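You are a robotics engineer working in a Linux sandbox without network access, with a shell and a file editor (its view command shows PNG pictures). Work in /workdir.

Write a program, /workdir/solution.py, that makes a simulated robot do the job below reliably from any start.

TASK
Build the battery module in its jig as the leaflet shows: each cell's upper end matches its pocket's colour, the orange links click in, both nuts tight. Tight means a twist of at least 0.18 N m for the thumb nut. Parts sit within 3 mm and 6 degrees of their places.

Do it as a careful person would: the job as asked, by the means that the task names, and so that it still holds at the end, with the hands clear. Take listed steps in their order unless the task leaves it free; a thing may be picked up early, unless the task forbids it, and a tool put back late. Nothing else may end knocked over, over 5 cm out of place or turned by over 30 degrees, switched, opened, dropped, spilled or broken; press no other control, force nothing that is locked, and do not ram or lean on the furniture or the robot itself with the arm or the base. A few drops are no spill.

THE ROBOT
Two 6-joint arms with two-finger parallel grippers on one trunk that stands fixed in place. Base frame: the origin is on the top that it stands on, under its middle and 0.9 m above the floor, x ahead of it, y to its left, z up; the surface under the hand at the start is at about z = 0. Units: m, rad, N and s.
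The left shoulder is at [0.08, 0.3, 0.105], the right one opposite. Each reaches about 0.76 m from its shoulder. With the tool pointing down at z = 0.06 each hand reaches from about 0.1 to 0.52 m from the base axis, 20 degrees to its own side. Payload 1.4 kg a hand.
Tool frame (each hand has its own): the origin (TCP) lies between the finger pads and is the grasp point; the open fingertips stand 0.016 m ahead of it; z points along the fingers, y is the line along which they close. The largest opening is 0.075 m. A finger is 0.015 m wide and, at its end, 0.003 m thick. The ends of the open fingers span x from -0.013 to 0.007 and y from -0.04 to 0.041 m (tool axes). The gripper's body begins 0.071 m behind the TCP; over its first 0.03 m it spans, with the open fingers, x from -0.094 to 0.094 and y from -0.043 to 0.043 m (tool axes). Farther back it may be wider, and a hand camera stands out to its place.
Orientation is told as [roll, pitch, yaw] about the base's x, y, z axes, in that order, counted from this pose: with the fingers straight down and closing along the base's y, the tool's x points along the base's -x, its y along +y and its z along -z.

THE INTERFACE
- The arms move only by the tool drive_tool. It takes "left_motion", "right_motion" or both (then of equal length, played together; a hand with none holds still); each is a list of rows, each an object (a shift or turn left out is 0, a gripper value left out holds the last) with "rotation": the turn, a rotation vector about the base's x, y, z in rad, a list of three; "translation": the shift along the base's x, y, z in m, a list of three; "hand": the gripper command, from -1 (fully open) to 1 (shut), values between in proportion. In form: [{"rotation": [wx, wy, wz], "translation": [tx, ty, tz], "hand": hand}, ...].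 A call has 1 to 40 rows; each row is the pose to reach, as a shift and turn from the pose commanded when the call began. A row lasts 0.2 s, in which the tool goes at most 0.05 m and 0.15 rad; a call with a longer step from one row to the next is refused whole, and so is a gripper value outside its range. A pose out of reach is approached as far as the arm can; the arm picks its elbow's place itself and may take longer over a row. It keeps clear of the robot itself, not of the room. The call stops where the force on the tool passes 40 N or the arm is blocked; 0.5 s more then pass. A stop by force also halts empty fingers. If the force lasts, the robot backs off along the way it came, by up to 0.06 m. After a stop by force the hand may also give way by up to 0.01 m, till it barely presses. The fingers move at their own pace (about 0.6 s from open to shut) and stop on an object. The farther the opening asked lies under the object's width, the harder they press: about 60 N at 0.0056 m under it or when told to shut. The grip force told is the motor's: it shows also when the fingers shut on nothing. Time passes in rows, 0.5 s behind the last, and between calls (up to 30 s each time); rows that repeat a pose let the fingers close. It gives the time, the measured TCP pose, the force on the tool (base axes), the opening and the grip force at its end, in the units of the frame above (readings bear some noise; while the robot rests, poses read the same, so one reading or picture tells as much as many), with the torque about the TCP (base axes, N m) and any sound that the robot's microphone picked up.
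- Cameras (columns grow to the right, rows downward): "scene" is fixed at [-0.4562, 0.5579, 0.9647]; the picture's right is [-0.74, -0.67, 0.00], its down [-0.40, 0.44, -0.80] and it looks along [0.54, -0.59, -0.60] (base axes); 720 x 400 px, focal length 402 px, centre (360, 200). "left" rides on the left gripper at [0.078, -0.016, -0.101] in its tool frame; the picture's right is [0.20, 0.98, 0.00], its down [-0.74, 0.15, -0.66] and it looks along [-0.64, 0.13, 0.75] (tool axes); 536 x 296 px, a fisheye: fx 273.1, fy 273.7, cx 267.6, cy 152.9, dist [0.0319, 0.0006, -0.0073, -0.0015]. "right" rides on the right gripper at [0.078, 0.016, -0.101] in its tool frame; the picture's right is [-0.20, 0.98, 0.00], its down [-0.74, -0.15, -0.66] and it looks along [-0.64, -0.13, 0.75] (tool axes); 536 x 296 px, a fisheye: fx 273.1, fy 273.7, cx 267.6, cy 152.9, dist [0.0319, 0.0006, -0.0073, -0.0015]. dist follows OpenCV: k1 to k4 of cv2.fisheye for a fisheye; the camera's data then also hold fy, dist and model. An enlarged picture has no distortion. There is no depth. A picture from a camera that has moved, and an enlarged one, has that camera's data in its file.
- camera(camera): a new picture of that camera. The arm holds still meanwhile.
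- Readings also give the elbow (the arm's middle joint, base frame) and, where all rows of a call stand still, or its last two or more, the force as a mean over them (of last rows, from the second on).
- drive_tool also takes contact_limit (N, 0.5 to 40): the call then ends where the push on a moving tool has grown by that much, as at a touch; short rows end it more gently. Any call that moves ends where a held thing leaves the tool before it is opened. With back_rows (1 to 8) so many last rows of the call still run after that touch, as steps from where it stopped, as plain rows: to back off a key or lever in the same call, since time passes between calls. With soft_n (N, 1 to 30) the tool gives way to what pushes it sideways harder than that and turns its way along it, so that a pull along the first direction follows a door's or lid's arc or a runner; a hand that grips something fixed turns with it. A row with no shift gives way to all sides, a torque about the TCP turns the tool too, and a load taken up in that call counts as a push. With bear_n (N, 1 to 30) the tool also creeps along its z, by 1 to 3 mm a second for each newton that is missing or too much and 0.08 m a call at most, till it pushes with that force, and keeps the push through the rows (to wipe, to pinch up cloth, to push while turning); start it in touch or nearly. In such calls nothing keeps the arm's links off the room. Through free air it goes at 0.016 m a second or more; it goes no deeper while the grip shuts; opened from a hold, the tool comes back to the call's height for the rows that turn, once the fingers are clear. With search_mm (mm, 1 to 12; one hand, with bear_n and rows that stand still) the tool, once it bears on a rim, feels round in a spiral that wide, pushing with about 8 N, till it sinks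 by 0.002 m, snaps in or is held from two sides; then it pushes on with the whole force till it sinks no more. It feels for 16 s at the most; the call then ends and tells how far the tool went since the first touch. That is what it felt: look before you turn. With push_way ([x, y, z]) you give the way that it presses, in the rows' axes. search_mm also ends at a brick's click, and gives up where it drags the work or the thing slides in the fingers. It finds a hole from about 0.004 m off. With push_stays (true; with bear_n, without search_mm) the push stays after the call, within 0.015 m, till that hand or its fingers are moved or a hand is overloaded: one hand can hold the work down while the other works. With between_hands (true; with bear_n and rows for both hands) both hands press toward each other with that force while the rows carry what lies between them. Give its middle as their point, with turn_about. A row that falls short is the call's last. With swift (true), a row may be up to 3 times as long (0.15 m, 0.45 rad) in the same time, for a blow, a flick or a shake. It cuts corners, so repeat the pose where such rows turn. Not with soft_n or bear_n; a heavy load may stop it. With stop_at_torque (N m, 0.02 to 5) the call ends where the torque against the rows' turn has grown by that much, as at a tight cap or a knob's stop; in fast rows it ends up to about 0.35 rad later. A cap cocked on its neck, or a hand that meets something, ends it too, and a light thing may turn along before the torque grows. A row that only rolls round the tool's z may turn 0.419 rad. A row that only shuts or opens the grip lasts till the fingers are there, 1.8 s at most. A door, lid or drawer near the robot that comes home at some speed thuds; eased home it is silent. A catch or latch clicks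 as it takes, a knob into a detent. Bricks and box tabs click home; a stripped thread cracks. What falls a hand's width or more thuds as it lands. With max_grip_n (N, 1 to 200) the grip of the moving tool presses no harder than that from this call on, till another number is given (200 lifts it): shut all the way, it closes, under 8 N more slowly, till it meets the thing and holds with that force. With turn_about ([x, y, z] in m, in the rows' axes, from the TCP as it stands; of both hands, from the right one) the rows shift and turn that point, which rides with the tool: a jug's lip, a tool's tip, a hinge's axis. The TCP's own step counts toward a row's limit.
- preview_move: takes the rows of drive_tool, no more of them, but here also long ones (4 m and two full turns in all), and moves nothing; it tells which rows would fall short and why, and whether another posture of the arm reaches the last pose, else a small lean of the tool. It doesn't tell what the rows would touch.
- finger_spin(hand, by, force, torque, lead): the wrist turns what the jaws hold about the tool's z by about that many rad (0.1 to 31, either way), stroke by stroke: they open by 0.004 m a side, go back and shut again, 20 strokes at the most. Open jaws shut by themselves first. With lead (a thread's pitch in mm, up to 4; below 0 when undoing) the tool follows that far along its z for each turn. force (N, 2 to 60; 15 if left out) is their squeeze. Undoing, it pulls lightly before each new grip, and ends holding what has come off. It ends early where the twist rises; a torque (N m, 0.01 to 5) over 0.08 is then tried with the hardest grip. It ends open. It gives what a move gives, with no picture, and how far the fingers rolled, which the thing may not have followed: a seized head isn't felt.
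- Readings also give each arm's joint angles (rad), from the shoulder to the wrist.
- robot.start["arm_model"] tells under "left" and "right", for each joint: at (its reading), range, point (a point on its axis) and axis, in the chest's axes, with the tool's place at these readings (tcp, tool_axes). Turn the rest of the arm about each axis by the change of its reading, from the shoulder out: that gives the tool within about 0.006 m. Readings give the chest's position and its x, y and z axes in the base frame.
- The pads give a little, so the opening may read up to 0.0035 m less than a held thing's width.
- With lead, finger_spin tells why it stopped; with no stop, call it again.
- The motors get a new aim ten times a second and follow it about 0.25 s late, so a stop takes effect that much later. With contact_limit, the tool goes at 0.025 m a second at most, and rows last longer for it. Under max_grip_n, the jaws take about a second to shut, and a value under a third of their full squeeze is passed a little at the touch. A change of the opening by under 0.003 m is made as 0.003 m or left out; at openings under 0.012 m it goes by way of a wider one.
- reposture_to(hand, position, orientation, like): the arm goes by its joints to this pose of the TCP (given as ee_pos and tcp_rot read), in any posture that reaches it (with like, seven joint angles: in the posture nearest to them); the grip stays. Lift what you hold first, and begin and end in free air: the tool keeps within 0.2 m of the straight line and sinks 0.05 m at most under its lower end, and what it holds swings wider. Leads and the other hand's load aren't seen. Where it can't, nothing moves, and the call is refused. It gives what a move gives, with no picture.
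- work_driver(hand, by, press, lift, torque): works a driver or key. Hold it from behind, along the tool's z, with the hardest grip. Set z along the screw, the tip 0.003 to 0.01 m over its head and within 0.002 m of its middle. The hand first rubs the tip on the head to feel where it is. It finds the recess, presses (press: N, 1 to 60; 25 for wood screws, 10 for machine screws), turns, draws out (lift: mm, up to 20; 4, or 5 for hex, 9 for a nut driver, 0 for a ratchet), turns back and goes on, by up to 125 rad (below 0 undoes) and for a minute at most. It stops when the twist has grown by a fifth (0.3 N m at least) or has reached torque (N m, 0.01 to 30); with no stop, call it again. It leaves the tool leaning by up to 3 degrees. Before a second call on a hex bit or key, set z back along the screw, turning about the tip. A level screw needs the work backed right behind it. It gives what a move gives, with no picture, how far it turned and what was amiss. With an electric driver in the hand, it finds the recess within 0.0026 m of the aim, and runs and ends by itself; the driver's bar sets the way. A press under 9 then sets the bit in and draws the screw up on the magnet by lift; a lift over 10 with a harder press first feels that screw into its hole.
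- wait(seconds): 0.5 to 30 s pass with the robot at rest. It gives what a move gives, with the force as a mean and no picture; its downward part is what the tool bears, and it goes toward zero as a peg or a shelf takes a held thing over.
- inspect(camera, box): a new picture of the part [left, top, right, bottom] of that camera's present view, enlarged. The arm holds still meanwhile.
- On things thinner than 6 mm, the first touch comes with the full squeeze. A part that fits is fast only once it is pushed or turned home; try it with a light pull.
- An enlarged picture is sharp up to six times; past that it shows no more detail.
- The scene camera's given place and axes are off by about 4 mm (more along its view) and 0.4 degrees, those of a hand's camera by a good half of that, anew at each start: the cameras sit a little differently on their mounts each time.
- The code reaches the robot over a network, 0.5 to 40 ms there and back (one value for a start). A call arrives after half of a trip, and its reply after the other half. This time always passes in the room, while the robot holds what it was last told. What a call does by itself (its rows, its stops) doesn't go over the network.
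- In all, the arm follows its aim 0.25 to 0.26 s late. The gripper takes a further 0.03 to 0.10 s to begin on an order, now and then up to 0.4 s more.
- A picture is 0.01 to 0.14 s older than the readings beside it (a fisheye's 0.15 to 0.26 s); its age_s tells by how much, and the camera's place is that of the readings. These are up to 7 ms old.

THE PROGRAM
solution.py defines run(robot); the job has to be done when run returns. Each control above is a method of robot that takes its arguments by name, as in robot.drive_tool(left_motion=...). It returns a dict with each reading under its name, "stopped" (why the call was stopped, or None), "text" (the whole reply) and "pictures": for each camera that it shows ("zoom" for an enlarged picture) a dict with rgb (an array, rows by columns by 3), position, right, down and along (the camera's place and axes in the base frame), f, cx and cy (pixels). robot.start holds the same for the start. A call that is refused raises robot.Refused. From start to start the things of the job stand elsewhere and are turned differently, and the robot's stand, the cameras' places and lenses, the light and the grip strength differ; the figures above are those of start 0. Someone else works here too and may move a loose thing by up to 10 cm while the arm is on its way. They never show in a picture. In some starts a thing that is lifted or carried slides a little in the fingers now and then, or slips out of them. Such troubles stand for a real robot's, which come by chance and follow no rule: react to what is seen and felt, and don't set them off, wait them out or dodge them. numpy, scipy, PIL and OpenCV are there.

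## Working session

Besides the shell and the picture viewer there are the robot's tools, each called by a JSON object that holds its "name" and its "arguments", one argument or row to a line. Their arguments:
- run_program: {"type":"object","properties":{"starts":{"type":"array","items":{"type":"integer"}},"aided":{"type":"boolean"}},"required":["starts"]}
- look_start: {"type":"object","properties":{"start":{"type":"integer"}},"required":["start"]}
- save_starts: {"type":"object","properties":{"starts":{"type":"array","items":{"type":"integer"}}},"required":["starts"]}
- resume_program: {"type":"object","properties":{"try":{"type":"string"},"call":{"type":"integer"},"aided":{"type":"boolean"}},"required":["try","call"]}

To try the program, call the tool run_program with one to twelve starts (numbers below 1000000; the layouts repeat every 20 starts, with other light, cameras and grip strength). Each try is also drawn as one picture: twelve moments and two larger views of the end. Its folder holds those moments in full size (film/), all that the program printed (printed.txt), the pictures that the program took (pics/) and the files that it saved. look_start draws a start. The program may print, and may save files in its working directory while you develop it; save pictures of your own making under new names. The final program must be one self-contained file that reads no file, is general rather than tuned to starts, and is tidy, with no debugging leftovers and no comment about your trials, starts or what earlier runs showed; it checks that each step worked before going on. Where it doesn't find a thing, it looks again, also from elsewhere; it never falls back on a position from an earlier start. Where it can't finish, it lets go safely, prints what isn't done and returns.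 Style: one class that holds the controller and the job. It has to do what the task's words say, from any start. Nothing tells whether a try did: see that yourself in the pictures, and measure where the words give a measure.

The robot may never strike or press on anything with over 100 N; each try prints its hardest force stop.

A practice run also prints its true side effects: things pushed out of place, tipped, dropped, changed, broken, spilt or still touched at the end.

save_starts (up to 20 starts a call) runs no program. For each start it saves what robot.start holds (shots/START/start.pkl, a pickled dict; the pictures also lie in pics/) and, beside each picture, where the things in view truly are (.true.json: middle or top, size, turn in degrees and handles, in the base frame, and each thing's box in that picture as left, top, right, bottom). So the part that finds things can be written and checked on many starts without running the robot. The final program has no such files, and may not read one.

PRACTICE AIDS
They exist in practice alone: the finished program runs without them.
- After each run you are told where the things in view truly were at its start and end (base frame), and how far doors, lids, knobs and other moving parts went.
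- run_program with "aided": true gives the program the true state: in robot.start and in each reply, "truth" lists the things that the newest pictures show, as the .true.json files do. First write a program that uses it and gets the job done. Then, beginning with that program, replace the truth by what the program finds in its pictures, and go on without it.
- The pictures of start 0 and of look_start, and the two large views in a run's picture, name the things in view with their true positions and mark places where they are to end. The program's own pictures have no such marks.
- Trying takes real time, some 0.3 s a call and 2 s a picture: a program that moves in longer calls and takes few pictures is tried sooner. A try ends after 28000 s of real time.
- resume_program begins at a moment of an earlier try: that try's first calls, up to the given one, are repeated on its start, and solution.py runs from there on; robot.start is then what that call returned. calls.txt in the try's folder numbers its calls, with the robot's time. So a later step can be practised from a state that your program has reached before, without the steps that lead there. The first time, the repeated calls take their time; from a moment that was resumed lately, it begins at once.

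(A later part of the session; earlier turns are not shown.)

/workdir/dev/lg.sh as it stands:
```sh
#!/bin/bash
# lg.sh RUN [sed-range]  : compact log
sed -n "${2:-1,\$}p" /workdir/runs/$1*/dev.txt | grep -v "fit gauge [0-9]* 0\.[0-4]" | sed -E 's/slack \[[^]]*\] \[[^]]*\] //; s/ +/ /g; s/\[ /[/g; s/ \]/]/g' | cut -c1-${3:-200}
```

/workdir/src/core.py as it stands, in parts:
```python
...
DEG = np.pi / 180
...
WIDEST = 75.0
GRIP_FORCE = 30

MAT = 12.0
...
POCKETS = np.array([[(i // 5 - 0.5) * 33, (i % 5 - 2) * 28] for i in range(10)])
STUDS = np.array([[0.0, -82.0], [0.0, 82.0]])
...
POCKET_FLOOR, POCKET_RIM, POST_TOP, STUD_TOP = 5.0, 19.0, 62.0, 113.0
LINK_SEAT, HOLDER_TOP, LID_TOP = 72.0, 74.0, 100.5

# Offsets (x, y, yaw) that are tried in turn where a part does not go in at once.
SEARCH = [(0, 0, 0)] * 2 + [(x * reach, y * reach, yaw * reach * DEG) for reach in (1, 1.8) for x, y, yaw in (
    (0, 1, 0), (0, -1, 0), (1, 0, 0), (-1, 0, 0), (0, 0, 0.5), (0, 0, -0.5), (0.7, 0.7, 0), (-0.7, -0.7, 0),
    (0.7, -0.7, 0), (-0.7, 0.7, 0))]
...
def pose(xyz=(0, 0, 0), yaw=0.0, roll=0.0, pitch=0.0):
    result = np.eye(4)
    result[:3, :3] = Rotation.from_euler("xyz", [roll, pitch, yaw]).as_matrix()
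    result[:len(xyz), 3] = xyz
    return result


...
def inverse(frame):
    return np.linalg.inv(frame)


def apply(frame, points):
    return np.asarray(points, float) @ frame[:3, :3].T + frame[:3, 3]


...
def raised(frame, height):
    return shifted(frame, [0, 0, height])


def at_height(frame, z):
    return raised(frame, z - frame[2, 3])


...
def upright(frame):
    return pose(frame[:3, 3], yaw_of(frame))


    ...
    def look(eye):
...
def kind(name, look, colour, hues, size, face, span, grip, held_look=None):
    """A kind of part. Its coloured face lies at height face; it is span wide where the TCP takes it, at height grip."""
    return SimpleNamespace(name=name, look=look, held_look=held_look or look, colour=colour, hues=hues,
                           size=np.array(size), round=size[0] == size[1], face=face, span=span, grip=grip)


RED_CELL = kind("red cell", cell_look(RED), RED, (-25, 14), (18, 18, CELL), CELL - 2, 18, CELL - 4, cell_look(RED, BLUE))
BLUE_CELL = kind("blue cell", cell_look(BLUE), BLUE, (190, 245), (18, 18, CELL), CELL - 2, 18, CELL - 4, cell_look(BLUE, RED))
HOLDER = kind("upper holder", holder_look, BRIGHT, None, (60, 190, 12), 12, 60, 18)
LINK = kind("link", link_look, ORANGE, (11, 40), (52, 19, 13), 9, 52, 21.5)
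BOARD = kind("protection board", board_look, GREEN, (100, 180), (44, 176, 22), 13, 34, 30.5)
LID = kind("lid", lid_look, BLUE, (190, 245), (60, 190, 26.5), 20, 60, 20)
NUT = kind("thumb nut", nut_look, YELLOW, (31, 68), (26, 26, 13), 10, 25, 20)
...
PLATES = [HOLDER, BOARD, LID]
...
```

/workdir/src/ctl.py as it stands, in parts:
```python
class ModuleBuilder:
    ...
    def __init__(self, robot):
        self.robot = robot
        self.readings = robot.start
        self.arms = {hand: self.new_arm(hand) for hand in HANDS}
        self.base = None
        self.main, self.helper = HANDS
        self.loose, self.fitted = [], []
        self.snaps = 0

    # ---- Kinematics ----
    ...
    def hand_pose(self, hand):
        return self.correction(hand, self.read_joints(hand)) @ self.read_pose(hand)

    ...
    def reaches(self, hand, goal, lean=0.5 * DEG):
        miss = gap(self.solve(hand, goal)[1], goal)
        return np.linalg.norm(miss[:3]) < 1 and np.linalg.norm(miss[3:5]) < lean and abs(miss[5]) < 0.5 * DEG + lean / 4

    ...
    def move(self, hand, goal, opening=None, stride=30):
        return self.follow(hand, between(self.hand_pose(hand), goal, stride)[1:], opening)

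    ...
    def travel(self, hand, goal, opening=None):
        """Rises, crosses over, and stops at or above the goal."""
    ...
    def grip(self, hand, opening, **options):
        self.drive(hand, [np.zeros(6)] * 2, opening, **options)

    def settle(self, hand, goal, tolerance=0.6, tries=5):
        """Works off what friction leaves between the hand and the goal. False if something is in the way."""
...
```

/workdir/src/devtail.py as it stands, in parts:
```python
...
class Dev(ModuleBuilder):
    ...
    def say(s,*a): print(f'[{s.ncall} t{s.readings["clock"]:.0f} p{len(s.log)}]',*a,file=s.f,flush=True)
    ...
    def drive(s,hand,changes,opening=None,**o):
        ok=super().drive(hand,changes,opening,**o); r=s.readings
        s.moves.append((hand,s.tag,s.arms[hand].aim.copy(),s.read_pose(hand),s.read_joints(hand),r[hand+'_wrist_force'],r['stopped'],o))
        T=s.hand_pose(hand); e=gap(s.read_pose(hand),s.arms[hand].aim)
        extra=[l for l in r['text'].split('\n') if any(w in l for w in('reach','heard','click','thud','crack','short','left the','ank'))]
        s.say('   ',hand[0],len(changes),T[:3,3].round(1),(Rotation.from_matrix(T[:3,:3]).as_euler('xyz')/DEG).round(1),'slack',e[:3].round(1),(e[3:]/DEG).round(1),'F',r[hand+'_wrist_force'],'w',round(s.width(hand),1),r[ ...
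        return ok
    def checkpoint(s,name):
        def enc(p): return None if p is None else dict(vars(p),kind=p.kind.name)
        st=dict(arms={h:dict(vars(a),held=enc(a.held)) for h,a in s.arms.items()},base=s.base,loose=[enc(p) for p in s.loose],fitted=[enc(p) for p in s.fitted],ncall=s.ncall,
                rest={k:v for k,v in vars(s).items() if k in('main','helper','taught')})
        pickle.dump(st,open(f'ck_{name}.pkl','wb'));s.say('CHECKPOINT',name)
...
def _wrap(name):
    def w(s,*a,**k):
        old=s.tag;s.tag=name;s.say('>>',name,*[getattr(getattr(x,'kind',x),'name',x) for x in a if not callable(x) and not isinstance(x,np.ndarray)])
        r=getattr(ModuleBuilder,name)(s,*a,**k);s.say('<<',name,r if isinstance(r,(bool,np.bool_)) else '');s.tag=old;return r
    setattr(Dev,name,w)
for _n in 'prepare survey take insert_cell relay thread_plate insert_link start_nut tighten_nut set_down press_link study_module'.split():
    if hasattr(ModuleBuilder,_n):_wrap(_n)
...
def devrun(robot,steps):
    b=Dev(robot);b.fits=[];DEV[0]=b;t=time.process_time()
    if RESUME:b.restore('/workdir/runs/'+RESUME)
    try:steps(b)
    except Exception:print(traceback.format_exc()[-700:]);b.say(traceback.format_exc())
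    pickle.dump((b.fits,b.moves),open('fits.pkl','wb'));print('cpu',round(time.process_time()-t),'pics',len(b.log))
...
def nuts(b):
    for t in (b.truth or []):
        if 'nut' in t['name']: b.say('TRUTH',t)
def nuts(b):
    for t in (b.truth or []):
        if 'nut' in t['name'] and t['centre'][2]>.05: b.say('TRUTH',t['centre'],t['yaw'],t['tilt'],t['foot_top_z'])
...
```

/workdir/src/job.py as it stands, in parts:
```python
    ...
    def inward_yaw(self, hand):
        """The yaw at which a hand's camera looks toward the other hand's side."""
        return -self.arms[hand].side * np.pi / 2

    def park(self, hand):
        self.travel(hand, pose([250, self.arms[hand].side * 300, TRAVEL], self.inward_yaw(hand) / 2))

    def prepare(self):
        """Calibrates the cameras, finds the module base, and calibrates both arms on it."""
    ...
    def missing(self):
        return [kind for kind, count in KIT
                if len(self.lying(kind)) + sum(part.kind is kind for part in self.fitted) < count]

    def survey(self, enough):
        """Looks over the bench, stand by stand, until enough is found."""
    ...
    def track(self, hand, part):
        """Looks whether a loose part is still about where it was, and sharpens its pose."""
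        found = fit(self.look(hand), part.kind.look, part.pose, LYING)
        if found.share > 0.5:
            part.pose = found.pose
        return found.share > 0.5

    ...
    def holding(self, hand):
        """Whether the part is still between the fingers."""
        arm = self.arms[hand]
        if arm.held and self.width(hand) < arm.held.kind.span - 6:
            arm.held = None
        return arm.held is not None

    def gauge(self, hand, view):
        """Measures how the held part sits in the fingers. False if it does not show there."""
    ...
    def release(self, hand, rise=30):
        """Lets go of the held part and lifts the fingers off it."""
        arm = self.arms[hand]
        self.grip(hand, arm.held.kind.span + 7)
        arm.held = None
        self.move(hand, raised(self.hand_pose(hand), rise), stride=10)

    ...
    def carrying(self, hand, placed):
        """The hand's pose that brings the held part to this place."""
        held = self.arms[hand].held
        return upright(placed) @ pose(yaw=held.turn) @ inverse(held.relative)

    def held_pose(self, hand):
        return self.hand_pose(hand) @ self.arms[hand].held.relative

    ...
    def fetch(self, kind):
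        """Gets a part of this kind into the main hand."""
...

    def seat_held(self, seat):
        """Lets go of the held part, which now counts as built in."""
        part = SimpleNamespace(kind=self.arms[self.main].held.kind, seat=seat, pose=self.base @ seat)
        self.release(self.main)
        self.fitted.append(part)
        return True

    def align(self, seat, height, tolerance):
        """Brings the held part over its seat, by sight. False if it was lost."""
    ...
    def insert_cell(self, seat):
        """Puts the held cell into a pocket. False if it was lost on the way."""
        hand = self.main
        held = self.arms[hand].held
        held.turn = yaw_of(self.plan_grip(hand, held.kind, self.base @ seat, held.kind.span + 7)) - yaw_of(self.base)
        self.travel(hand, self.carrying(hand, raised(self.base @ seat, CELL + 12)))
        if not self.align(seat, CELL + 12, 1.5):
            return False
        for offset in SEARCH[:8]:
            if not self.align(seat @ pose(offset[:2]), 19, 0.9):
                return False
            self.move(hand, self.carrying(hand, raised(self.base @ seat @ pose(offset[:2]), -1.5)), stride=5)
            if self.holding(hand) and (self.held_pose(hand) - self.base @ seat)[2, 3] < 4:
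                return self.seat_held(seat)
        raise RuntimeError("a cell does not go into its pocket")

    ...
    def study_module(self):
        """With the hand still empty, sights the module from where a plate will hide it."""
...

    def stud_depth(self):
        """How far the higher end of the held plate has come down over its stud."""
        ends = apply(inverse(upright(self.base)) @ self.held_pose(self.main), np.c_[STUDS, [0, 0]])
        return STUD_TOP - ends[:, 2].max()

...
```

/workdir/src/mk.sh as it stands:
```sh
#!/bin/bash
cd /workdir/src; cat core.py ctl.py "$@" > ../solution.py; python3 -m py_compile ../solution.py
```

```bash
cd /workdir; dev/lg.sh 021 '1,$' 200
```

```text
[884 t1227 p1] 20 grip 16.8 24.6 yaw 54.0 tz 0.09 lag -0.95 nut [19.0] [-90.0] []
[886 t1229 p2] 20 grip 17.2 24.6 yaw 47.4 tz 0.08 lag -1.35 nut [13.0] [-90.0] []
[888 t1230 p3] 20 grip 17.1 24.6 yaw 40.2 tz 0.13 lag -1.18 nut [9.0] [-90.0] []
[890 t1232 p4] 20 grip 17.1 24.6 yaw 33.4 tz 0.15 lag -1.41 nut [6.0] [-90.0] []
[892 t1233 p5] 20 grip 18.0 24.7 yaw 25.9 tz 0.12 lag -0.9 nut [6.0] [-90.0] []
[894 t1234 p6] 20 grip 16.8 24.5 yaw 18.9 tz 0.11 lag -0.9 nut [6.0] [-90.0] []
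[898 t1238 p7] 30 grip 27.7 24.2 yaw 12.6 tz 0.18 lag -1.6 nut [5.0] [-90.0] []
[900 t1239 p8] 30 grip 28.3 24.2 yaw 6.1 tz 0.23 lag -2.06 nut [1.0] [-90.0] []
[902 t1240 p9] 30 grip 28.9 24.299999999999997 yaw -1.2 tz 0.18 lag -1.8 nut [0.0] [-90.0] []
[904 t1242 p10] 30 grip 28.3 24.2 yaw -8.3 tz 0.17 lag -1.7 nut [0.0] [-90.0] []
[906 t1243 p11] 30 grip 28.5 24.299999999999997 yaw -14.9 tz 0.25 lag -2.13 nut [0.0] [-90.0] []
[910 t1246 p12] 45 grip 46.5 24.2 yaw -21.2 tz 0.3 lag -2.82 nut [-7.0] [-90.0] []
[912 t1248 p13] 45 grip 46.0 24.2 yaw -27.7 tz 0.38 lag -3.31 nut [-13.0] [-90.0] []
[914 t1249 p14] 45 grip 47.2 24.299999999999997 yaw -35.1 tz 0.33 lag -2.93 nut [-16.0] [-90.0] []
[916 t1251 p15] 45 grip 47.2 24.299999999999997 yaw -42.7 tz 0.24 lag -2.26 nut [-16.0] [-90.0] []
[918 t1252 p16] 45 grip 45.8 24.0 yaw -49.9 tz 0.22 lag -2.05 nut [-16.0] [-90.0] []
[922 t1255 p17] 200 grip 58.0 23.900000000000002 yaw -55.5 tz 0.43 lag -3.43 nut [-18.0] [-90.0] []
[924 t1257 p18] 200 grip 58.5 24.0 yaw -62.4 tz 0.42 lag -3.58 nut [-21.0] [-90.0] []
[926 t1258 p19] 200 grip 58.8 24.0 yaw -70.2 tz 0.34 lag -2.82 nut [-21.0] [-90.0] []
[928 t1260 p20] 200 grip 58.3 23.900000000000002 yaw -77.1 tz 0.33 lag -2.88 nut [-22.0] [-90.0] []
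[930 t1261 p21] 200 grip 58.5 24.1 yaw -83.0 tz 0.57 lag -3.93 nut [-23.0] [-90.0] []
[932 t1262 p22] 200 grip 59.3 24.299999999999997 yaw -90.1 tz 0.41 lag -3.83 nut [-25.0] [-90.0] []
[934 t1264 p23] 200 grip 59.5 24.2 yaw -98.8 tz 0.28 lag -2.12 nut [-25.0] [-90.0] []
[936 t1265 p24] 200 grip 58.8 23.900000000000002 yaw -105.5 tz 0.36 lag -2.42 nut [-25.0] [-90.0] []
[938 t1266 p25] open grip 0.1 37.900000000000006 yaw -107.4 tz 0.03 lag -0.59 nut [-25.0] [-90.0] []
```

```bash
cd /workdir/src; python3 - <<'E'
def sub(f,a,b,n=1):
    s=open(f).read();assert s.count(a)==n,(f,a,s.count(a));open(f,'w').write(s.replace(a,b))
s=open('job.py').read()
i=s.index('    def stud_depth(self):')
s=s[:i]+'''    def held_height(self):
        """How high the held part's underside is on the module, at its higher stud hole."""
        holes = np.c_[STUDS, [0, 0]] * (self.arms[self.main].held.kind in PLATES)
        return apply(inverse(upright(self.base)) @ self.held_pose(self.main), holes)[:, 2].max()

    def thread(self, seat):
        """Lowers the held plate or nut over the studs as far as it slides. False if it was lost on the way."""
        hand = self.main
        held, tips = self.arms[hand].held, at_height(seat, STUD_TOP)
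        rest = at_height(seat, THREAD_TOP) if held.kind is NUT else seat
        held.turn = self.inward_yaw(hand) / 2 * held.kind.round
        self.travel(hand, self.carrying(hand, raised(self.base @ tips, 12)))
        if not self.align(tips, 12, 2):
            return False
        for offset in SEARCH:
            aimed = tips @ pose(offset[:2], offset[2])
            if not self.align(aimed, 3, 0.6):
                return False
            self.move(hand, self.carrying(hand, raised(self.base @ aimed, -7)), stride=2)
            if not self.holding(hand) or not self.gauge(hand, self.look(hand)):
                return False
            if self.held_height() < STUD_TOP - 3:
                if held.kind in PLATES:
                    self.move(hand, self.carrying(hand, raised(self.base @ rest, 12)), stride=6)
                self.move(hand, self.carrying(hand, raised(self.base @ rest, -4)), stride=3)
                if self.holding(hand) and self.gauge(hand, self.look(hand)) and self.held_height() < rest[2, 3] + 3:
                    return self.seat_held(seat, rest)
        raise RuntimeError(f"the {held.kind.name} does not go over the studs")

    def tighten(self, nut):
        """Runs a nut down with a light grip, then turns it on in small steps till the wrist feels it tight."""
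        hand, force, firm = self.main, RUNNING_GRIP, 0
        yaws = [yaw for yaw in np.arange(170, -171, -10) * DEG
                if self.reaches(hand, pose(nut.pose[:3, 3] + [0, 0, NUT.grip], yaw))][1:-1]
        opening = NUT.span + 14
        self.travel(hand, pose(nut.pose[:3, 3] + [0, 0, NUT.grip + 15], yaws[0]), opening)
        for _ in range(30):
            self.move(hand, pose(nut.pose[:3, 3] + [0, 0, NUT.grip], yaws[0]), opening, 10)
            if not self.track(hand, nut):
                raise RuntimeError("a thumb nut does not show on its stud")
            place, yaw = nut.pose[:3, 3] + [0, 0, NUT.grip], yaws[0]
            self.settle(hand, pose(place, yaw), 1, 2)
            self.grip(hand, 0, max_grip_n=force)
            step = 5 * DEG if force > RUNNING_GRIP else 65 * DEG
            while yaw > yaws[-1] and firm < 2:
                yaw = max(yaw - step, yaws[-1])
                self.move(hand, pose(place - [0, 0, 1], yaw))
                self.twists.append(self.readings[hand + "_wrist_torque"][2])
                twist = self.twists[-1] - np.median(self.twists[:24])
                firm += force > RUNNING_GRIP and twist > TIGHT
                if force == RUNNING_GRIP and twist > 0.09 and nut.pose[2, 3] < (self.base @ nut.seat)[2, 3] + 3:
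                    force, step = TIGHTENING_GRIP, 5 * DEG
                    self.grip(hand, 0, max_grip_n=force)
            self.grip(hand, opening)
            if firm == 2:
                return self.move(hand, raised(self.hand_pose(hand), 20), stride=10)
        raise RuntimeError("a thumb nut does not get tight")

    def build_in(self, kind, seat, insert):
        for _ in range(4):
            if kind in PLATES:
                self.study_module()
            self.fetch(kind)
            if insert(seat):
                return
        raise RuntimeError(f"the {kind.name} slips out of the fingers")

    def fit_cells(self):
        for index in (0, 2, 4, 6, 8, 1, 3, 5, 7, 9):
            self.build_in((RED_CELL, BLUE_CELL)[index % 2], pose([*POCKETS[index], POCKET_FLOOR]), self.insert_cell)

    def fit_holder(self):
        self.build_in(HOLDER, pose([0, 0, POST_TOP]), self.thread)

    def fit_links(self):
        for y in POCKETS[:5, 1]:
            self.build_in(LINK, pose([0, y, LINK_SEAT]), self.insert_link)

    def fit_board(self):
        self.build_in(BOARD, pose([0, 0, HOLDER_TOP]), self.thread)

    def fit_lid(self):
        self.build_in(LID, pose([0, 0, HOLDER_TOP]), self.thread)

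    def fit_nuts(self):
        for stud in STUDS:
            self.build_in(NUT, pose([*stud, LID_TOP]), self.thread)
            self.tighten(self.fitted[-1])
        self.tighten(self.fitted[-2])
'''
open('job.py','w').write(s)
sub('job.py','''    def seat_held(self, seat):
        """Lets go of the held part, which now counts as built in."""
        part = SimpleNamespace(kind=self.arms[self.main].held.kind, seat=seat, pose=self.base @ seat)
        self.release(self.main)
''','''    def seat_held(self, seat, rest):
        """Lets go of the held part, which now counts as built in."""
        part = SimpleNamespace(kind=self.arms[self.main].held.kind, seat=seat, pose=self.base @ rest)
        self.release(self.main)
        self.track(self.main, part)
''')
sub('job.py','return self.seat_held(seat)\n','return self.seat_held(seat, seat)\n')
sub('core.py','LINK_SEAT, HOLDER_TOP, LID_TOP = 72.0, 74.0, 100.5\n','LINK_SEAT, HOLDER_TOP, LID_TOP, THREAD_TOP = 72.0, 74.0, 100.5, 106.0\n')
sub('core.py','GRIP_FORCE = 30\n','GRIP_FORCE, RUNNING_GRIP, TIGHTENING_GRIP = 30, 25, 48\nTIGHT = 0.25\n')
sub('ctl.py','        self.snaps = 0\n','        self.snaps, self.twists = 0, []\n')
sub('devtail.py','relay thread_plate insert_link start_nut tighten_nut','relay thread insert_link tighten')
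sub('devtail.py',"('main','helper','taught')","('main','helper','twists')")
sub('devtail.py',"'F',r[hand+'_wrist_force'],","'F',r[hand+'_wrist_force'],('tz',r[hand+'_wrist_torque'][2]) if s.tag=='tighten' else '',")
sub('devtail.py',"*[getattr(getattr(x,'kind',x),'name',x) for x in a","*[getattr(getattr(x,'kind',x),'name',x if isinstance(x,str) else '') for x in a")
E
cat > x3.py <<'E'
RESUME='016_start2/ck_lid.pkl'
def run(robot):
    def steps(b):
        b.loose=[p for p in b.loose if p.kind is NUT]
        b.fit_nuts();b.look('left');nuts(b);b.park('left')
    devrun(robot,steps)
E
./mk.sh job.py devtail.py x3.py
```

```text
(no output)
```

{"name": "resume_program", "arguments": {
  "try": "016_start2",
  "call": 745,
  "aided": true
}}

```text
start 2: the program ran to its end; ended at 1540 s after 286 calls; force stops 0; side effects: none; picture: runs/022_start2/film.png
truly, at the start (base frame, m): module cell middle [0.284, 0.401, 0.045], turned -90.0 degrees; module cell middle [0.284, 0.329, 0.045], turned -90.0 degrees; module cell middle [0.284, 0.365, 0.045], turned -90.0 degrees; module cell middle [0.284, 0.293, 0.045], turned -90.0 degrees; module cell middle [0.284, 0.257, 0.045], turned -90.0 degrees; module cell middle [0.328, 0.401, 0.045], turned -90.0 degrees; module cell middle [0.328, 0.329, 0.045], turned -90.0 degrees; module cell middle [0.328, 0.365, 0.045], turned -90.0 degrees; module cell middle [0.328, 0.293, 0.045], turned -90.0 degrees; module cell middle [0.328, 0.257, 0.045], turned -90.0 degrees; upper cell holder middle [0.356, 0.127, 0.018], turned -90.0 degrees; protection board middle [0.386, 0.329, 0.023], turned -90.0 degrees; module lid middle [0.382, -0.214, 0.026], turned -90.0 degrees; cell link middle [0.286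, -0.132, 0.019], turned -90.0 degrees; cell link middle [0.286, -0.17, 0.019], turned -90.0 degrees; cell link middle [0.286, -0.208, 0.019], turned -90.0 degrees
truly, at the end (base frame, m): module cell middle [0.272, 0.072, 0.05], turned -118.0 degrees; module cell middle [0.24, 0.156, 0.05], turned -92.0 degrees; module cell middle [0.239, 0.072, 0.05], turned -90.0 degrees; module cell middle [0.24, 0.183, 0.05], turned -91.0 degrees; module cell middle [0.239, 0.128, 0.05], turned -87.0 degrees; module cell middle [0.239, 0.099, 0.05], turned 2.0 degrees; upper cell holder middle [0.256, 0.128, 0.08], turned -90.0 degrees; protection board middle [0.256, 0.127, 0.097], turned -90.0 degrees; module lid middle [0.256, 0.126, 0.099], turned -90.0 degrees; thumb nut middle [0.256, 0.045, 0.119], turned -13.0 degrees; thumb nut middle [0.256, 0.209, 0.119], turned -75.0 degrees; wheel hub bearing middle [0.32, -0.47, 0.041], slid to 0.0 (shut 0.0, open 0.007); lower cell holder middle [0.256, 0.127, 0.069], turned -90.0 degrees; wheel hub middle [0.32, -0.47, 0.019], turned 0.0 degrees; battery kit board middle [0.314, 0.054, 0.014], turned -90.0 degrees; wheel hub bearing middle [0.26, -0.56, 0.041], slid to 0.0 (shut 0.0, open 0.007)
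truly, parts that move: wheel hub bearing slides from 0 (shut) to 7 (open) mm: 0 at the start, 0 to 0 on the way, 0 at the end; crimp press sliding table slides from 0 (shut) to 120 (open) mm: 120 at the start, 120 to 120 on the way, 120 at the end; programmer start button slides from 0 (shut) to 3 (open) mm: -0 at the start, -0 to -0 on the way, -0 at the end; load tester load button slides from 0 (shut) to 3 (open) mm: -0 at the start, -0 to -0 on the way, -0 at the end; service bench left top drawer slides from 0 (shut) to 368 (open) mm: 0 at the start, 0 to 0 on the way, 0 at the end
cpu 7 pics 43
```

```bash
cd /workdir; dev/lg.sh 022 '1,$' 150 | grep -n ">>\|<<\|Error\|TRUTH\|heard"; dev/lg.sh 022 '1,$' 150 | sed -n '14,62p'
```

```text
1:[745 t956 p0] >> take left thumb nut
16:[759 t972 p3] << take True
17:[759 t972 p3] >> thread
38:[777 t990 p8] << thread True
39:[777 t990 p8] >> tighten thumb nut
133:[870 t1218 p19] << tighten True
134:[870 t1218 p19] >> relay thumb nut
136:[871 t1222 p19] >> take right thumb nut
148:[882 t1234 p22] << take True
149:[882 t1234 p22] >> set_down right
157:[889 t1246 p23] << set_down 
160:[891 t1250 p23] << relay 
161:[891 t1250 p23] >> take left thumb nut
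172:[901 t1264 p26] << take True
173:[901 t1264 p26] >> thread
193:[915 t1280 p31] << thread True
194:[915 t1280 p31] >> tighten thumb nut
293:[1013 t1511 p41] << tighten True
294:[1013 t1511 p41] >> tighten thumb nut
310:[1028 t1536 p42] << tighten True
311:[1029 t1536 p43] TRUTH [0.256, 0.045, 0.119] -13.0 0 [0.113, 0.126]
312:[1029 t1536 p43] TRUTH [0.256, 0.209, 0.119] -75.0 0 [0.113, 0.126]
[758 t970 p3] l 2 [208.1 -138.9 37.8] [0.6 0.1 -149.7] F [0.0, -1.0, 0.1] w 24.4 27.3 {'max_grip_n': 30} 
[759 t972 p3] l 5 [208.9 -140.4 64.] [1.1 -0.3 -149.6] F [0.3, -2.2, 0.1] w 24.4 27.1 
[759 t972 p3] << take True
[759 t972 p3] >> thread
[760 t973 p3] l 3 [208.9 -141.4 65.3] [1.6 -0.5 -149.6] F [-0.3, 0.9, -0.8] w 24.4 26.9 
[761 t977 p3] l 18 [241.8 42.9 162.1] [0.7 0.4 -45.5] F [3.5, -5.6, 1.9] w 24.4 27.2 
[762 t978 p3] l 3 [240.6 44.1 159.4] [0.7 0.3 -45.4] F [0.9, -1.0, 0.6] w 24.4 27.2 
[763 t978 p4] fit gauge 43 0.77 d [1.2 -1.1 1.3] [-0.1 0.3 0.]
[763 t978 p4] fit refine_base 74 0.93 d [1.5 -0.6 -0.8] [-0. 0.1 0.5]
[764 t980 p4] l 3 [240.3 44.6 147.9] [0.7 0.3 -45.1] F [0.8, -2.2, 0.4] w 24.4 27.2 
[765 t980 p4] l 2 [242.6 45.8 150.5] [1.1 -0.1 -44.5] F [0.5, -1.2, 0.2] w 24.4 27.6 
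[766 t981 p4] l 2 [241.7 45.5 151.6] [0.7 -0.3 -44.4] F [1.3, -1.1, 0.1] w 24.4 27.2 
[767 t982 p4] l 2 [241.6 45.9 151.3] [0.7 -0.3 -44.8] F [1.0, -0.9, -0.1] w 24.4 27.5 
[768 t982 p5] fit gauge 48 0.86 d [-0.2 0.1 0.4] [0.1 -0.3 0.]
[768 t982 p5] fit refine_base 71 0.95 d [-0.5 -0.6 -0.3] [-0. 0.1 -0.2]
[769 t983 p5] l 2 [240.5 46.9 150.5] [0.8 0.3 -44.9] F [-1.3, 0.6, -2.0] w 24.4 26.9 
[770 t984 p5] l 2 [241.2 45. 149.8] [0.4 -0.1 -44.8] F [-0.1, -0.2, -0.4] w 24.4 27.5 
[771 t986 p5] l 7 [240.5 45. 139.6] [0.3 0.3 -44.9] F [0.6, -1.2, 0.9] w 24.4 27.3 
[772 t986 p6] fit gauge 46 0.82 d [-0. -0. -0.1] [0.3 0.4 -0.]
[773 t988 p6] l 4 [240.4 44.9 139.4] [0.3 -0.2 -44.8] F [1.4, -1.5, 2.9] w 24.4 27.3 
[774 t988 p7] fit gauge 43 0.77 d [-0.1 0.1 0.2] [0.1 0.2 -0.]
[775 t989 p7] l 2 [240.5 45.2 137.8] [0.4 -0.6 -44.8] F [0.4, -1.2, 1.9] w 32.4 0.1 
[776 t990 p7] l 6 [240.7 45.2 168.] [0.3 -1. -44.8] F [-2.3, 2.3, -1.7] w 32.4 0.1 
[777 t990 p8] fit track 54 0.79 d [-1. 0.2 0.2] [0. 0. -0.]
[777 t990 p8] << thread True
[777 t990 p8] >> tighten thumb nut
[778 t995 p8] l 18 [242.3 44.8 162.2] [0.1 -0.2 60.1] F [2.6, -3.4, 1.9] ('tz', 0.03) w 39.4 0.1 
[779 t996 p8] l 5 [241.3 44.2 138.] [0.3 -0.2 60.1] F [0.6, -1.2, -0.2] ('tz', 0.03) w 39.4 0.0 
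[780 t996 p9] fit track 62 0.91 d [-0.1 -0.3 0.2] [-0. 0. 0.]
[781 t998 p9] l 2 [241. 44.2 137.8] [-0.1 -0.2 60.1] F [-0.4, 1.1, -1.1] ('tz', 0.01) w 24.4 20.7 {'max_grip_n': 25} 
[782 t1001 p9] l 12 [240.3 43.9 137.9] [0.1 0.3 -4.5] F [-0.7, 2.9, -0.2] ('tz', 0.03) w 24.4 20.7 
[783 t1004 p9] l 12 [240.9 44.3 137.8] [-0.3 0.2 -69.3] F [0.0, 1.1, -0.3] ('tz', 0.04) w 24.4 22.3 
[784 t1007 p9] l 12 [240.6 43.9 137.9] [-0.3 -0.1 -134.6] F [-0.6, 1.1, -0.6] ('tz', -0.01) w 24.4 21.8 
[785 t1009 p9] l 6 [241. 44.2 137.8] [-0. -0.1 -159.5] F [0.6, -1.2, 0.9] ('tz', 0.05) w 24.4 21.3 
[786 t1010 p9] l 2 [240.9 44.6 137.8] [-0.3 -0.1 -159.8] F [0.2, 0.9, -1.4] ('tz', 0.03) w 39.4 0.0 
[787 t1017 p9] l 34 [241.8 43.5 138.4] [0.4 -0.2 59.9] F [1.8, -1.1, 0.7] ('tz', -0.03) w 39.4 0.0 
[788 t1017 p10] fit track 54 0.79 d [-0.4 -0.6 0.] [-0. 0. 0.]
[789 t1018 p10] l 2 [240.7 44.3 138.8] [-0. -0.1 60.1] F [0.0, -0.9, 0.1] ('tz', -0.01) w 39.4 0.1 
[790 t1020 p10] l 2 [240.6 44.4 139.1] [-0.2 0. 60.4] F [-0.3, 0.1, 0.8] ('tz', -0.01) w 24.3 22.7 {'max_grip_n': 25} 
[791 t1023 p10] l 12 [240.4 44.1 138.8] [-0. 0.1 -4.5] F [-0.5, 1.4, 0.8] ('tz', 0.02) w 24.3 22.9 
[792 t1026 p10] l 12 [240.7 44. 138.8] [-0.2 -0.1 -69.5] F [-0.3, 0.0, 0.7] ('tz', 0.05) w 24.2 22.2 
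[793 t1029 p10] l 12 [240.9 43.9 139.] [-0.2 0. -134.3] F [0.8, -0.4, 1.5] ('tz', 0.02) w 24.3 22.6 
[794 t1031 p10] l 6 [241.2 43.9 139.] [-0.3 -0. -159.4] F [0.5, -1.9, 1.6] ('tz', 0.05) w 24.3 22.9 
[795 t1032 p10] l 2 [241.3 44.1 139.] [-0.4 -0.1 -159.7] F [-0.7, 0.8, -0.3] ('tz', 0.03) w 39.3 0.1 
[796 t1039 p10] l 34 [240. 42.9 138.4] [0.3 -0.2 59.8] F [-2.5, 3.9, -3.3] ('tz', -0.05) w 39.3 0.0 
[797 t1039 p11] fit track 57 0.84 d [-0.5 0.1 -0.5] [0. -0. 0.]
[798 t1042 p11] l 2 [240.6 43.3 138.5] [0.1 -0.1 60.] F [0.0, 0.2, 0.2] ('tz', -0.02) w 24.5 22.1 {'max_grip_n': 25} 
[799 t1044 p11] l 12 [239.4 44.3 138.5] [-0.3 0. -4.3] F [-0.7, 1.3, 0.7] ('tz', 0.08) w 24.4 22.1 
[800 t1048 p11] l 12 [239.9 44.8 138.6] [0. 0.6 -69.7] F [-1.2, 4.2, -0.4] ('tz', 0.09) w 24.4 22.2 
```

```bash
cd /workdir; dev/lg.sh 022 '1,$' 150 | sed -n '112,133p;272,310p' | sed -E "s/\[-?[0-9.]+ -?[0-9.]+ (-?[0-9.]+)\] F/yaw \1 F/"
```

```text
[850 t1177 p17] l 12 [240.9 43.7 134.4] yaw -134.4 F [1.1, -1.1, 1.6] ('tz', 0.04) w 24.3 21.0 
[851 t1179 p17] l 6 [241.2 44.1 134.4] yaw -159.4 F [-0.1, -0.8, 1.4] ('tz', 0.01) w 24.3 21.3 
[852 t1180 p17] l 2 [241.2 43.9 134.4] yaw -159.7 F [-0.4, -1.3, 1.8] ('tz', 0.01) w 39.3 0.1 
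[853 t1187 p17] l 34 [241.4 43.4 134.1] yaw 60. F [0.4, -0.5, 0.0] ('tz', -0.02) w 39.3 0.1 
[854 t1187 p18] fit track 58 0.85 d [-0.1 0.4 -0.6] [-0. -0. 0.]
[855 t1189 p18] l 2 [241.2 43.9 134.2] yaw 59.9 F [-2.1, 1.0, 0.0] ('tz', 0.05) w 24.4 21.1 {'max_grip_n': 25} 
[856 t1192 p18] l 12 [240.3 44.1 134.] yaw -4.7 F [-1.2, 1.8, -0.2] ('tz', 0.05) w 24.4 20.9 
[857 t1195 p18] l 12 [240.7 44.3 133.8] yaw -69.3 F [-0.7, -0.9, 0.9] ('tz', 0.05) w 24.4 20.8 
[858 t1198 p18] l 12 [241. 43.9 134.2] yaw -133.6 F [-0.4, 1.4, 0.2] ('tz', 0.13) w 24.4 20.5 
[859 t1200 p18] l 6 [241.7 44.2 133.9] yaw -159. F [0.7, -1.2, 1.9] ('tz', 0.15) w 24.5 21.8 
[860 t1201 p18] l 2 [241.9 44.2 133.8] yaw -159.1 F [0.2, -1.6, 2.4] ('tz', 0.1) w 24.3 45.7 {'max_grip_n': 48} 
[861 t1202 p18] l 2 [241.6 43.8 133.8] yaw -159.4 F [0.6, -0.9, 1.8] ('tz', 0.06) w 39.3 0.0 
[862 t1209 p18] l 34 [241.5 44.4 133.7] yaw 59.9 F [1.2, -1.5, 0.8] ('tz', -0.03) w 39.3 0.1 
[863 t1209 p19] fit track 58 0.85 d [0.2 -0.3 -0.3] [-0. 0. -0.]
[864 t1211 p19] l 2 [241.5 44.7 134.] yaw 59.9 F [-0.5, 0.8, -0.4] ('tz', 0.0) w 24.0 43.7 {'max_grip_n': 48} 
[865 t1212 p19] l 3 [241.4 44.7 133.8] yaw 56.6 F [-0.2, -0.4, 0.5] ('tz', 0.25) w 24.0 43.9 
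[866 t1213 p19] l 3 [241.4 44.7 133.8] yaw 51.8 F [-0.8, -0.4, 1.8] ('tz', 0.26) w 24.0 43.8 
[867 t1214 p19] l 3 [240.9 44.3 133.6] yaw 47.1 F [-2.3, 1.3, 0.2] ('tz', 0.31) w 24.1 43.8 
[868 t1216 p19] l 4 [241. 44.4 133.7] yaw 42.2 F [-2.3, -0.8, 0.1] ('tz', 0.33) w 24.1 43.9 
[869 t1217 p19] l 2 [242. 43.8 133.4] yaw 40.5 F [0.7, -1.1, -0.6] ('tz', 0.02) w 39.1 0.0 
[870 t1218 p19] l 5 [242.7 43.9 153.9] yaw 40.6 F [-0.5, 1.9, -0.3] ('tz', 0.01) w 39.1 0.0 
[870 t1218 p19] << tighten True
[993 t1471 p40] l 2 [241.2 209.5 133.6] yaw 90.1 F [0.9, 0.4, 0.0] ('tz', 0.05) w 24.3 21.3 {'max_grip_n': 25} 
[994 t1474 p40] l 12 [241.2 209.5 133.1] yaw 25.6 F [0.1, -0.5, 1.5] ('tz', 0.05) w 24.3 21.3 
[995 t1477 p40] l 12 [241.6 209. 133.] yaw -39.5 F [-0.3, -0.3, 0.2] ('tz', 0.05) w 24.3 21.8 
[996 t1480 p40] l 12 [241.6 209. 133.1] yaw -104.6 F [1.2, -0.4, 1.1] ('tz', 0.02) w 24.3 21.3 
[997 t1482 p40] l 8 [241.2 208.9 133.4] yaw -139.6 F [1.3, -1.0, 0.6] ('tz', 0.05) w 24.3 21.2 
[998 t1483 p40] l 2 [241.4 208.9 133.4] yaw -139.7 F [-0.4, -0.4, -0.1] ('tz', 0.05) w 39.3 0.0 
[999 t1491 p40] l 36 [241.6 209.1 134.2] yaw 89.8 F [1.4, 0.5, 0.9] ('tz', -0.01) w 39.3 0.0 
[1000 t1491 p41] fit track 60 0.88 d [-0.1 -0.1 -0.3] [-0. 0. 0.]
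[1001 t1493 p41] l 2 [240.9 209.4 133.3] yaw 89.9 F [1.1, -0.4, -0.3] ('tz', 0.0) w 24.3 21.2 {'max_grip_n': 25} 
[1002 t1496 p41] l 12 [240.6 209.3 132.9] yaw 25.3 F [-1.3, 0.6, 0.2] ('tz', 0.02) w 24.3 21.4 
[1003 t1499 p41] l 12 [241.1 208.7 132.8] yaw -38.3 F [-0.6, -0.1, 0.2] ('tz', 0.17) w 24.6 22.8 
[1004 t1500 p41] l 2 [241. 208.8 132.7] yaw -38.4 F [-0.6, 0.9, 0.4] ('tz', 0.16) w 24.4 46.3 {'max_grip_n': 48} 
[1005 t1501 p41] l 3 [241.2 208.6 132.7] yaw -42.6 F [1.0, 0.6, 1.8] ('tz', 0.24) w 24.4 46.2 
[1006 t1502 p41] l 4 [241. 208.8 132.7] yaw -47.6 F [0.5, -0.7, 0.9] ('tz', 0.3) w 24.4 45.8 
[1007 t1504 p41] l 4 [241.3 208. 132.8] yaw -53.4 F [1.4, -0.1, 0.6] ('tz', 0.2) w 24.3 45.4 
[1008 t1505 p41] l 3 [241.3 207.9 133.] yaw -58.3 F [0.6, -0.5, 0.3] ('tz', 0.17) w 24.0 44.3 
[1009 t1506 p41] l 3 [241.2 208.1 132.9] yaw -62.6 F [0.2, -0.8, -0.2] ('tz', 0.29) w 24.0 44.4 
[1010 t1507 p41] l 4 [241.2 208. 132.8] yaw -67.2 F [0.8, 0.1, 1.6] ('tz', 0.33) w 24.1 44.3 
[1011 t1509 p41] l 4 [241.4 207.8 132.7] yaw -72.5 F [1.1, -2.3, 2.4] ('tz', 0.32) w 24.1 44.8 
[1012 t1510 p41] l 2 [240.8 207.8 131.9] yaw -74.4 F [0.9, -0.4, 0.3] ('tz', 0.03) w 39.1 0.1 
[1013 t1511 p41] l 5 [240.2 207.8 152.3] yaw -74.5 F [-1.3, 0.7, -1.3] ('tz', 0.01) w 39.1 0.1 
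[1013 t1511 p41] << tighten True
[1013 t1511 p41] >> tighten thumb nut
[1014 t1512 p41] l 3 [239.8 207.8 156.5] yaw -74.4 F [-0.4, 0.4, -1.7] ('tz', 0.03) w 39.1 0.1 
[1015 t1518 p41] l 22 [240.9 44.4 158.5] yaw 60.1 F [1.0, 0.2, -0.1] ('tz', -0.03) w 39.1 0.1 
[1016 t1519 p41] l 5 [240.4 44.7 133.6] yaw 60.1 F [1.3, -0.7, 1.1] ('tz', -0.01) w 39.1 0.1 
[1017 t1519 p42] fit track 57 0.84 d [-0.9 0.1 -0.9] [-0. 0. 1.]
[1018 t1520 p42] l 2 [240.3 44.4 133.2] yaw 60.1 F [0.5, -0.9, 0.5] ('tz', -0.05) w 39.1 0.0 
[1019 t1522 p42] l 2 [239.9 44.1 132.9] yaw 60.1 F [0.3, 1.5, -0.1] ('tz', -0.02) w 24.6 21.4 {'max_grip_n': 25} 
[1020 t1525 p42] l 12 [240.3 44. 132.6] yaw -3.4 F [-1.3, 1.7, -0.2] ('tz', 0.17) w 24.3 22.9 
[1021 t1526 p42] l 2 [240.3 44. 132.6] yaw -3.4 F [-0.5, 2.2, 0.2] ('tz', 0.19) w 24.0 45.3 {'max_grip_n': 48} 
[1022 t1527 p42] l 3 [240.6 43.8 132.6] yaw -7.5 F [-0.2, 1.6, 0.7] ('tz', 0.3) w 24.1 46.1 
[1023 t1529 p42] l 4 [240.3 43.9 132.6] yaw -13. F [-0.5, 1.2, 0.3] ('tz', 0.24) w 24.1 46.0 
[1024 t1530 p42] l 4 [240.5 43.8 132.3] yaw -18. F [-1.4, 1.7, 0.2] ('tz', 0.23) w 24.0 45.9 
[1025 t1531 p42] l 4 [240.5 43.7 132.3] yaw -22.2 F [-0.6, 1.3, -0.3] ('tz', 0.36) w 24.0 45.8 
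[1026 t1533 p42] l 4 [240.4 43.5 132.3] yaw -26.7 F [-1.4, 0.2, 0.6] ('tz', 0.38) w 24.1 45.8 
[1027 t1534 p42] l 2 [240. 44. 132.3] yaw -28.9 F [1.7, 0.6, 0.0] ('tz', 0.08) w 39.1 0.1 
[1028 t1536 p42] l 5 [240.3 44.7 152.] yaw -28.8 F [-1.6, 1.2, -1.0] ('tz', 0.05) w 39.1 0.1 
[1028 t1536 p42] << tighten True
```

View /workdir/runs/022_start2/film.png

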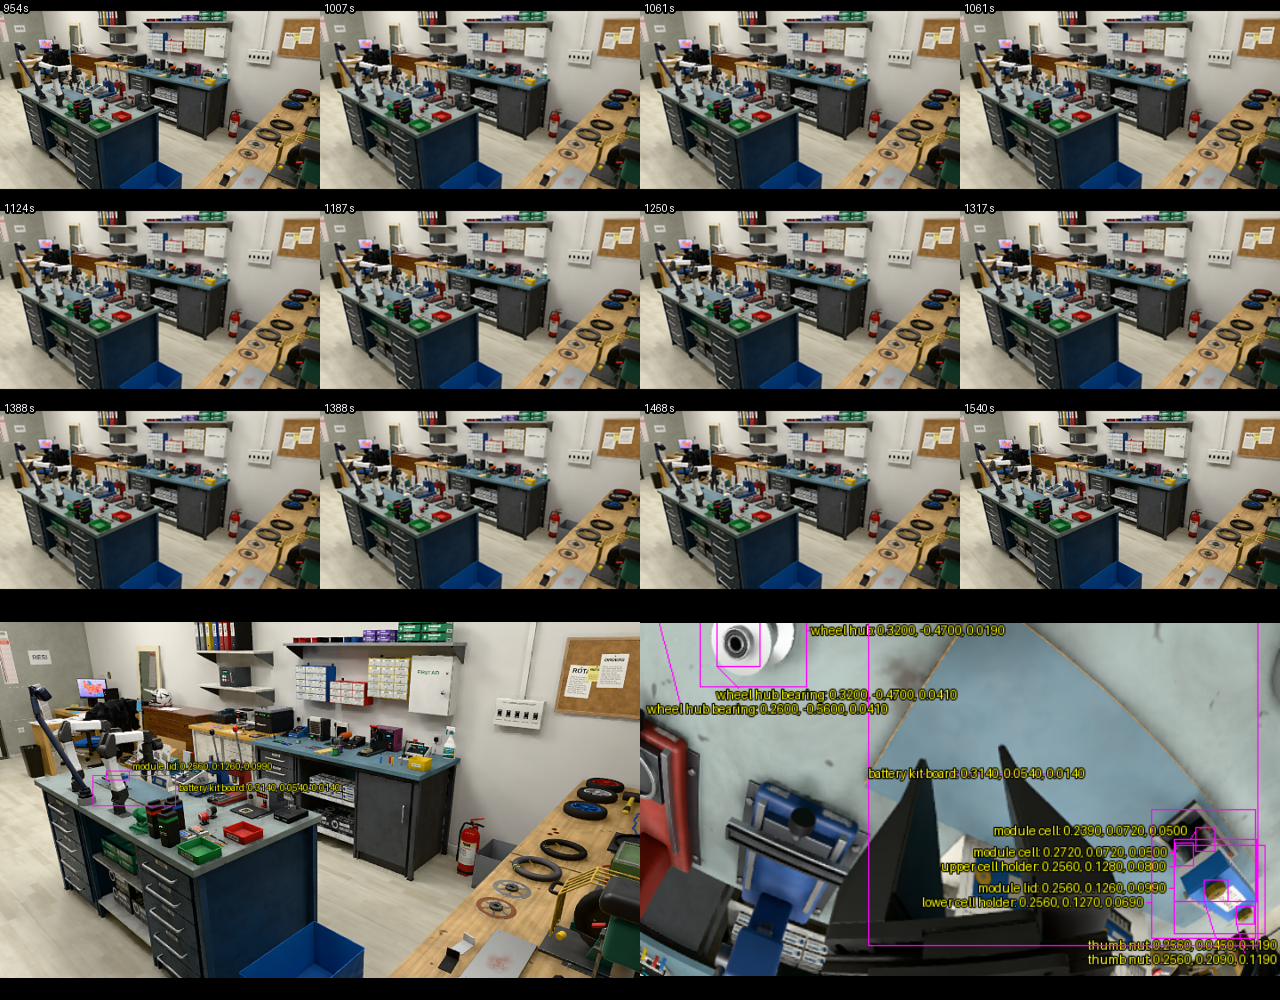

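```bash
cd /workdir/src; cat >> devtail.py <<'E'
def audit(b,tag):
    T=b.truth or [];B=[t for t in T if 'lower' in t['name']]
    c=np.array(B[0]['centre'][:2]) if B else np.array([.256,.127]);out=[]
    for t in T:
        d=1000*(np.array(t['centre'][:2])-c)
        if abs(d[0])<45 and abs(d[1])<110 and 'kit' not in t['name']: out.append(f"{t['name'].split()[-1][:4]}({d[0]:.0f},{d[1]:.0f},{1000*t['foot_top_z'][0]-12:.0f};{t['yaw']:.0f},{t['tilt']})")
    b.say('AUDIT',tag,c,' '.join(sorted(out)))
STAGES=['fit_cells','fit_holder','fit_links','fit_board','fit_lid','fit_nuts']
def full(b,first=None):
    if first is None:
        b.prepare();b.survey(lambda:not b.missing());b.say('missing',[k.name for k in b.missing()],len(b.loose));b.checkpoint('survey')
    for n in STAGES[STAGES.index(first) if first else 0:]:
        getattr(b,n)();audit(b,n);b.checkpoint(n)
    b.study_module();audit(b,'end');b.park(b.main);print('done')
E
cat > x2.py <<'E'
def run(robot):
    devrun(robot,full)
E
./mk.sh job.py devtail.py x2.py
```

```text
(no output)
```

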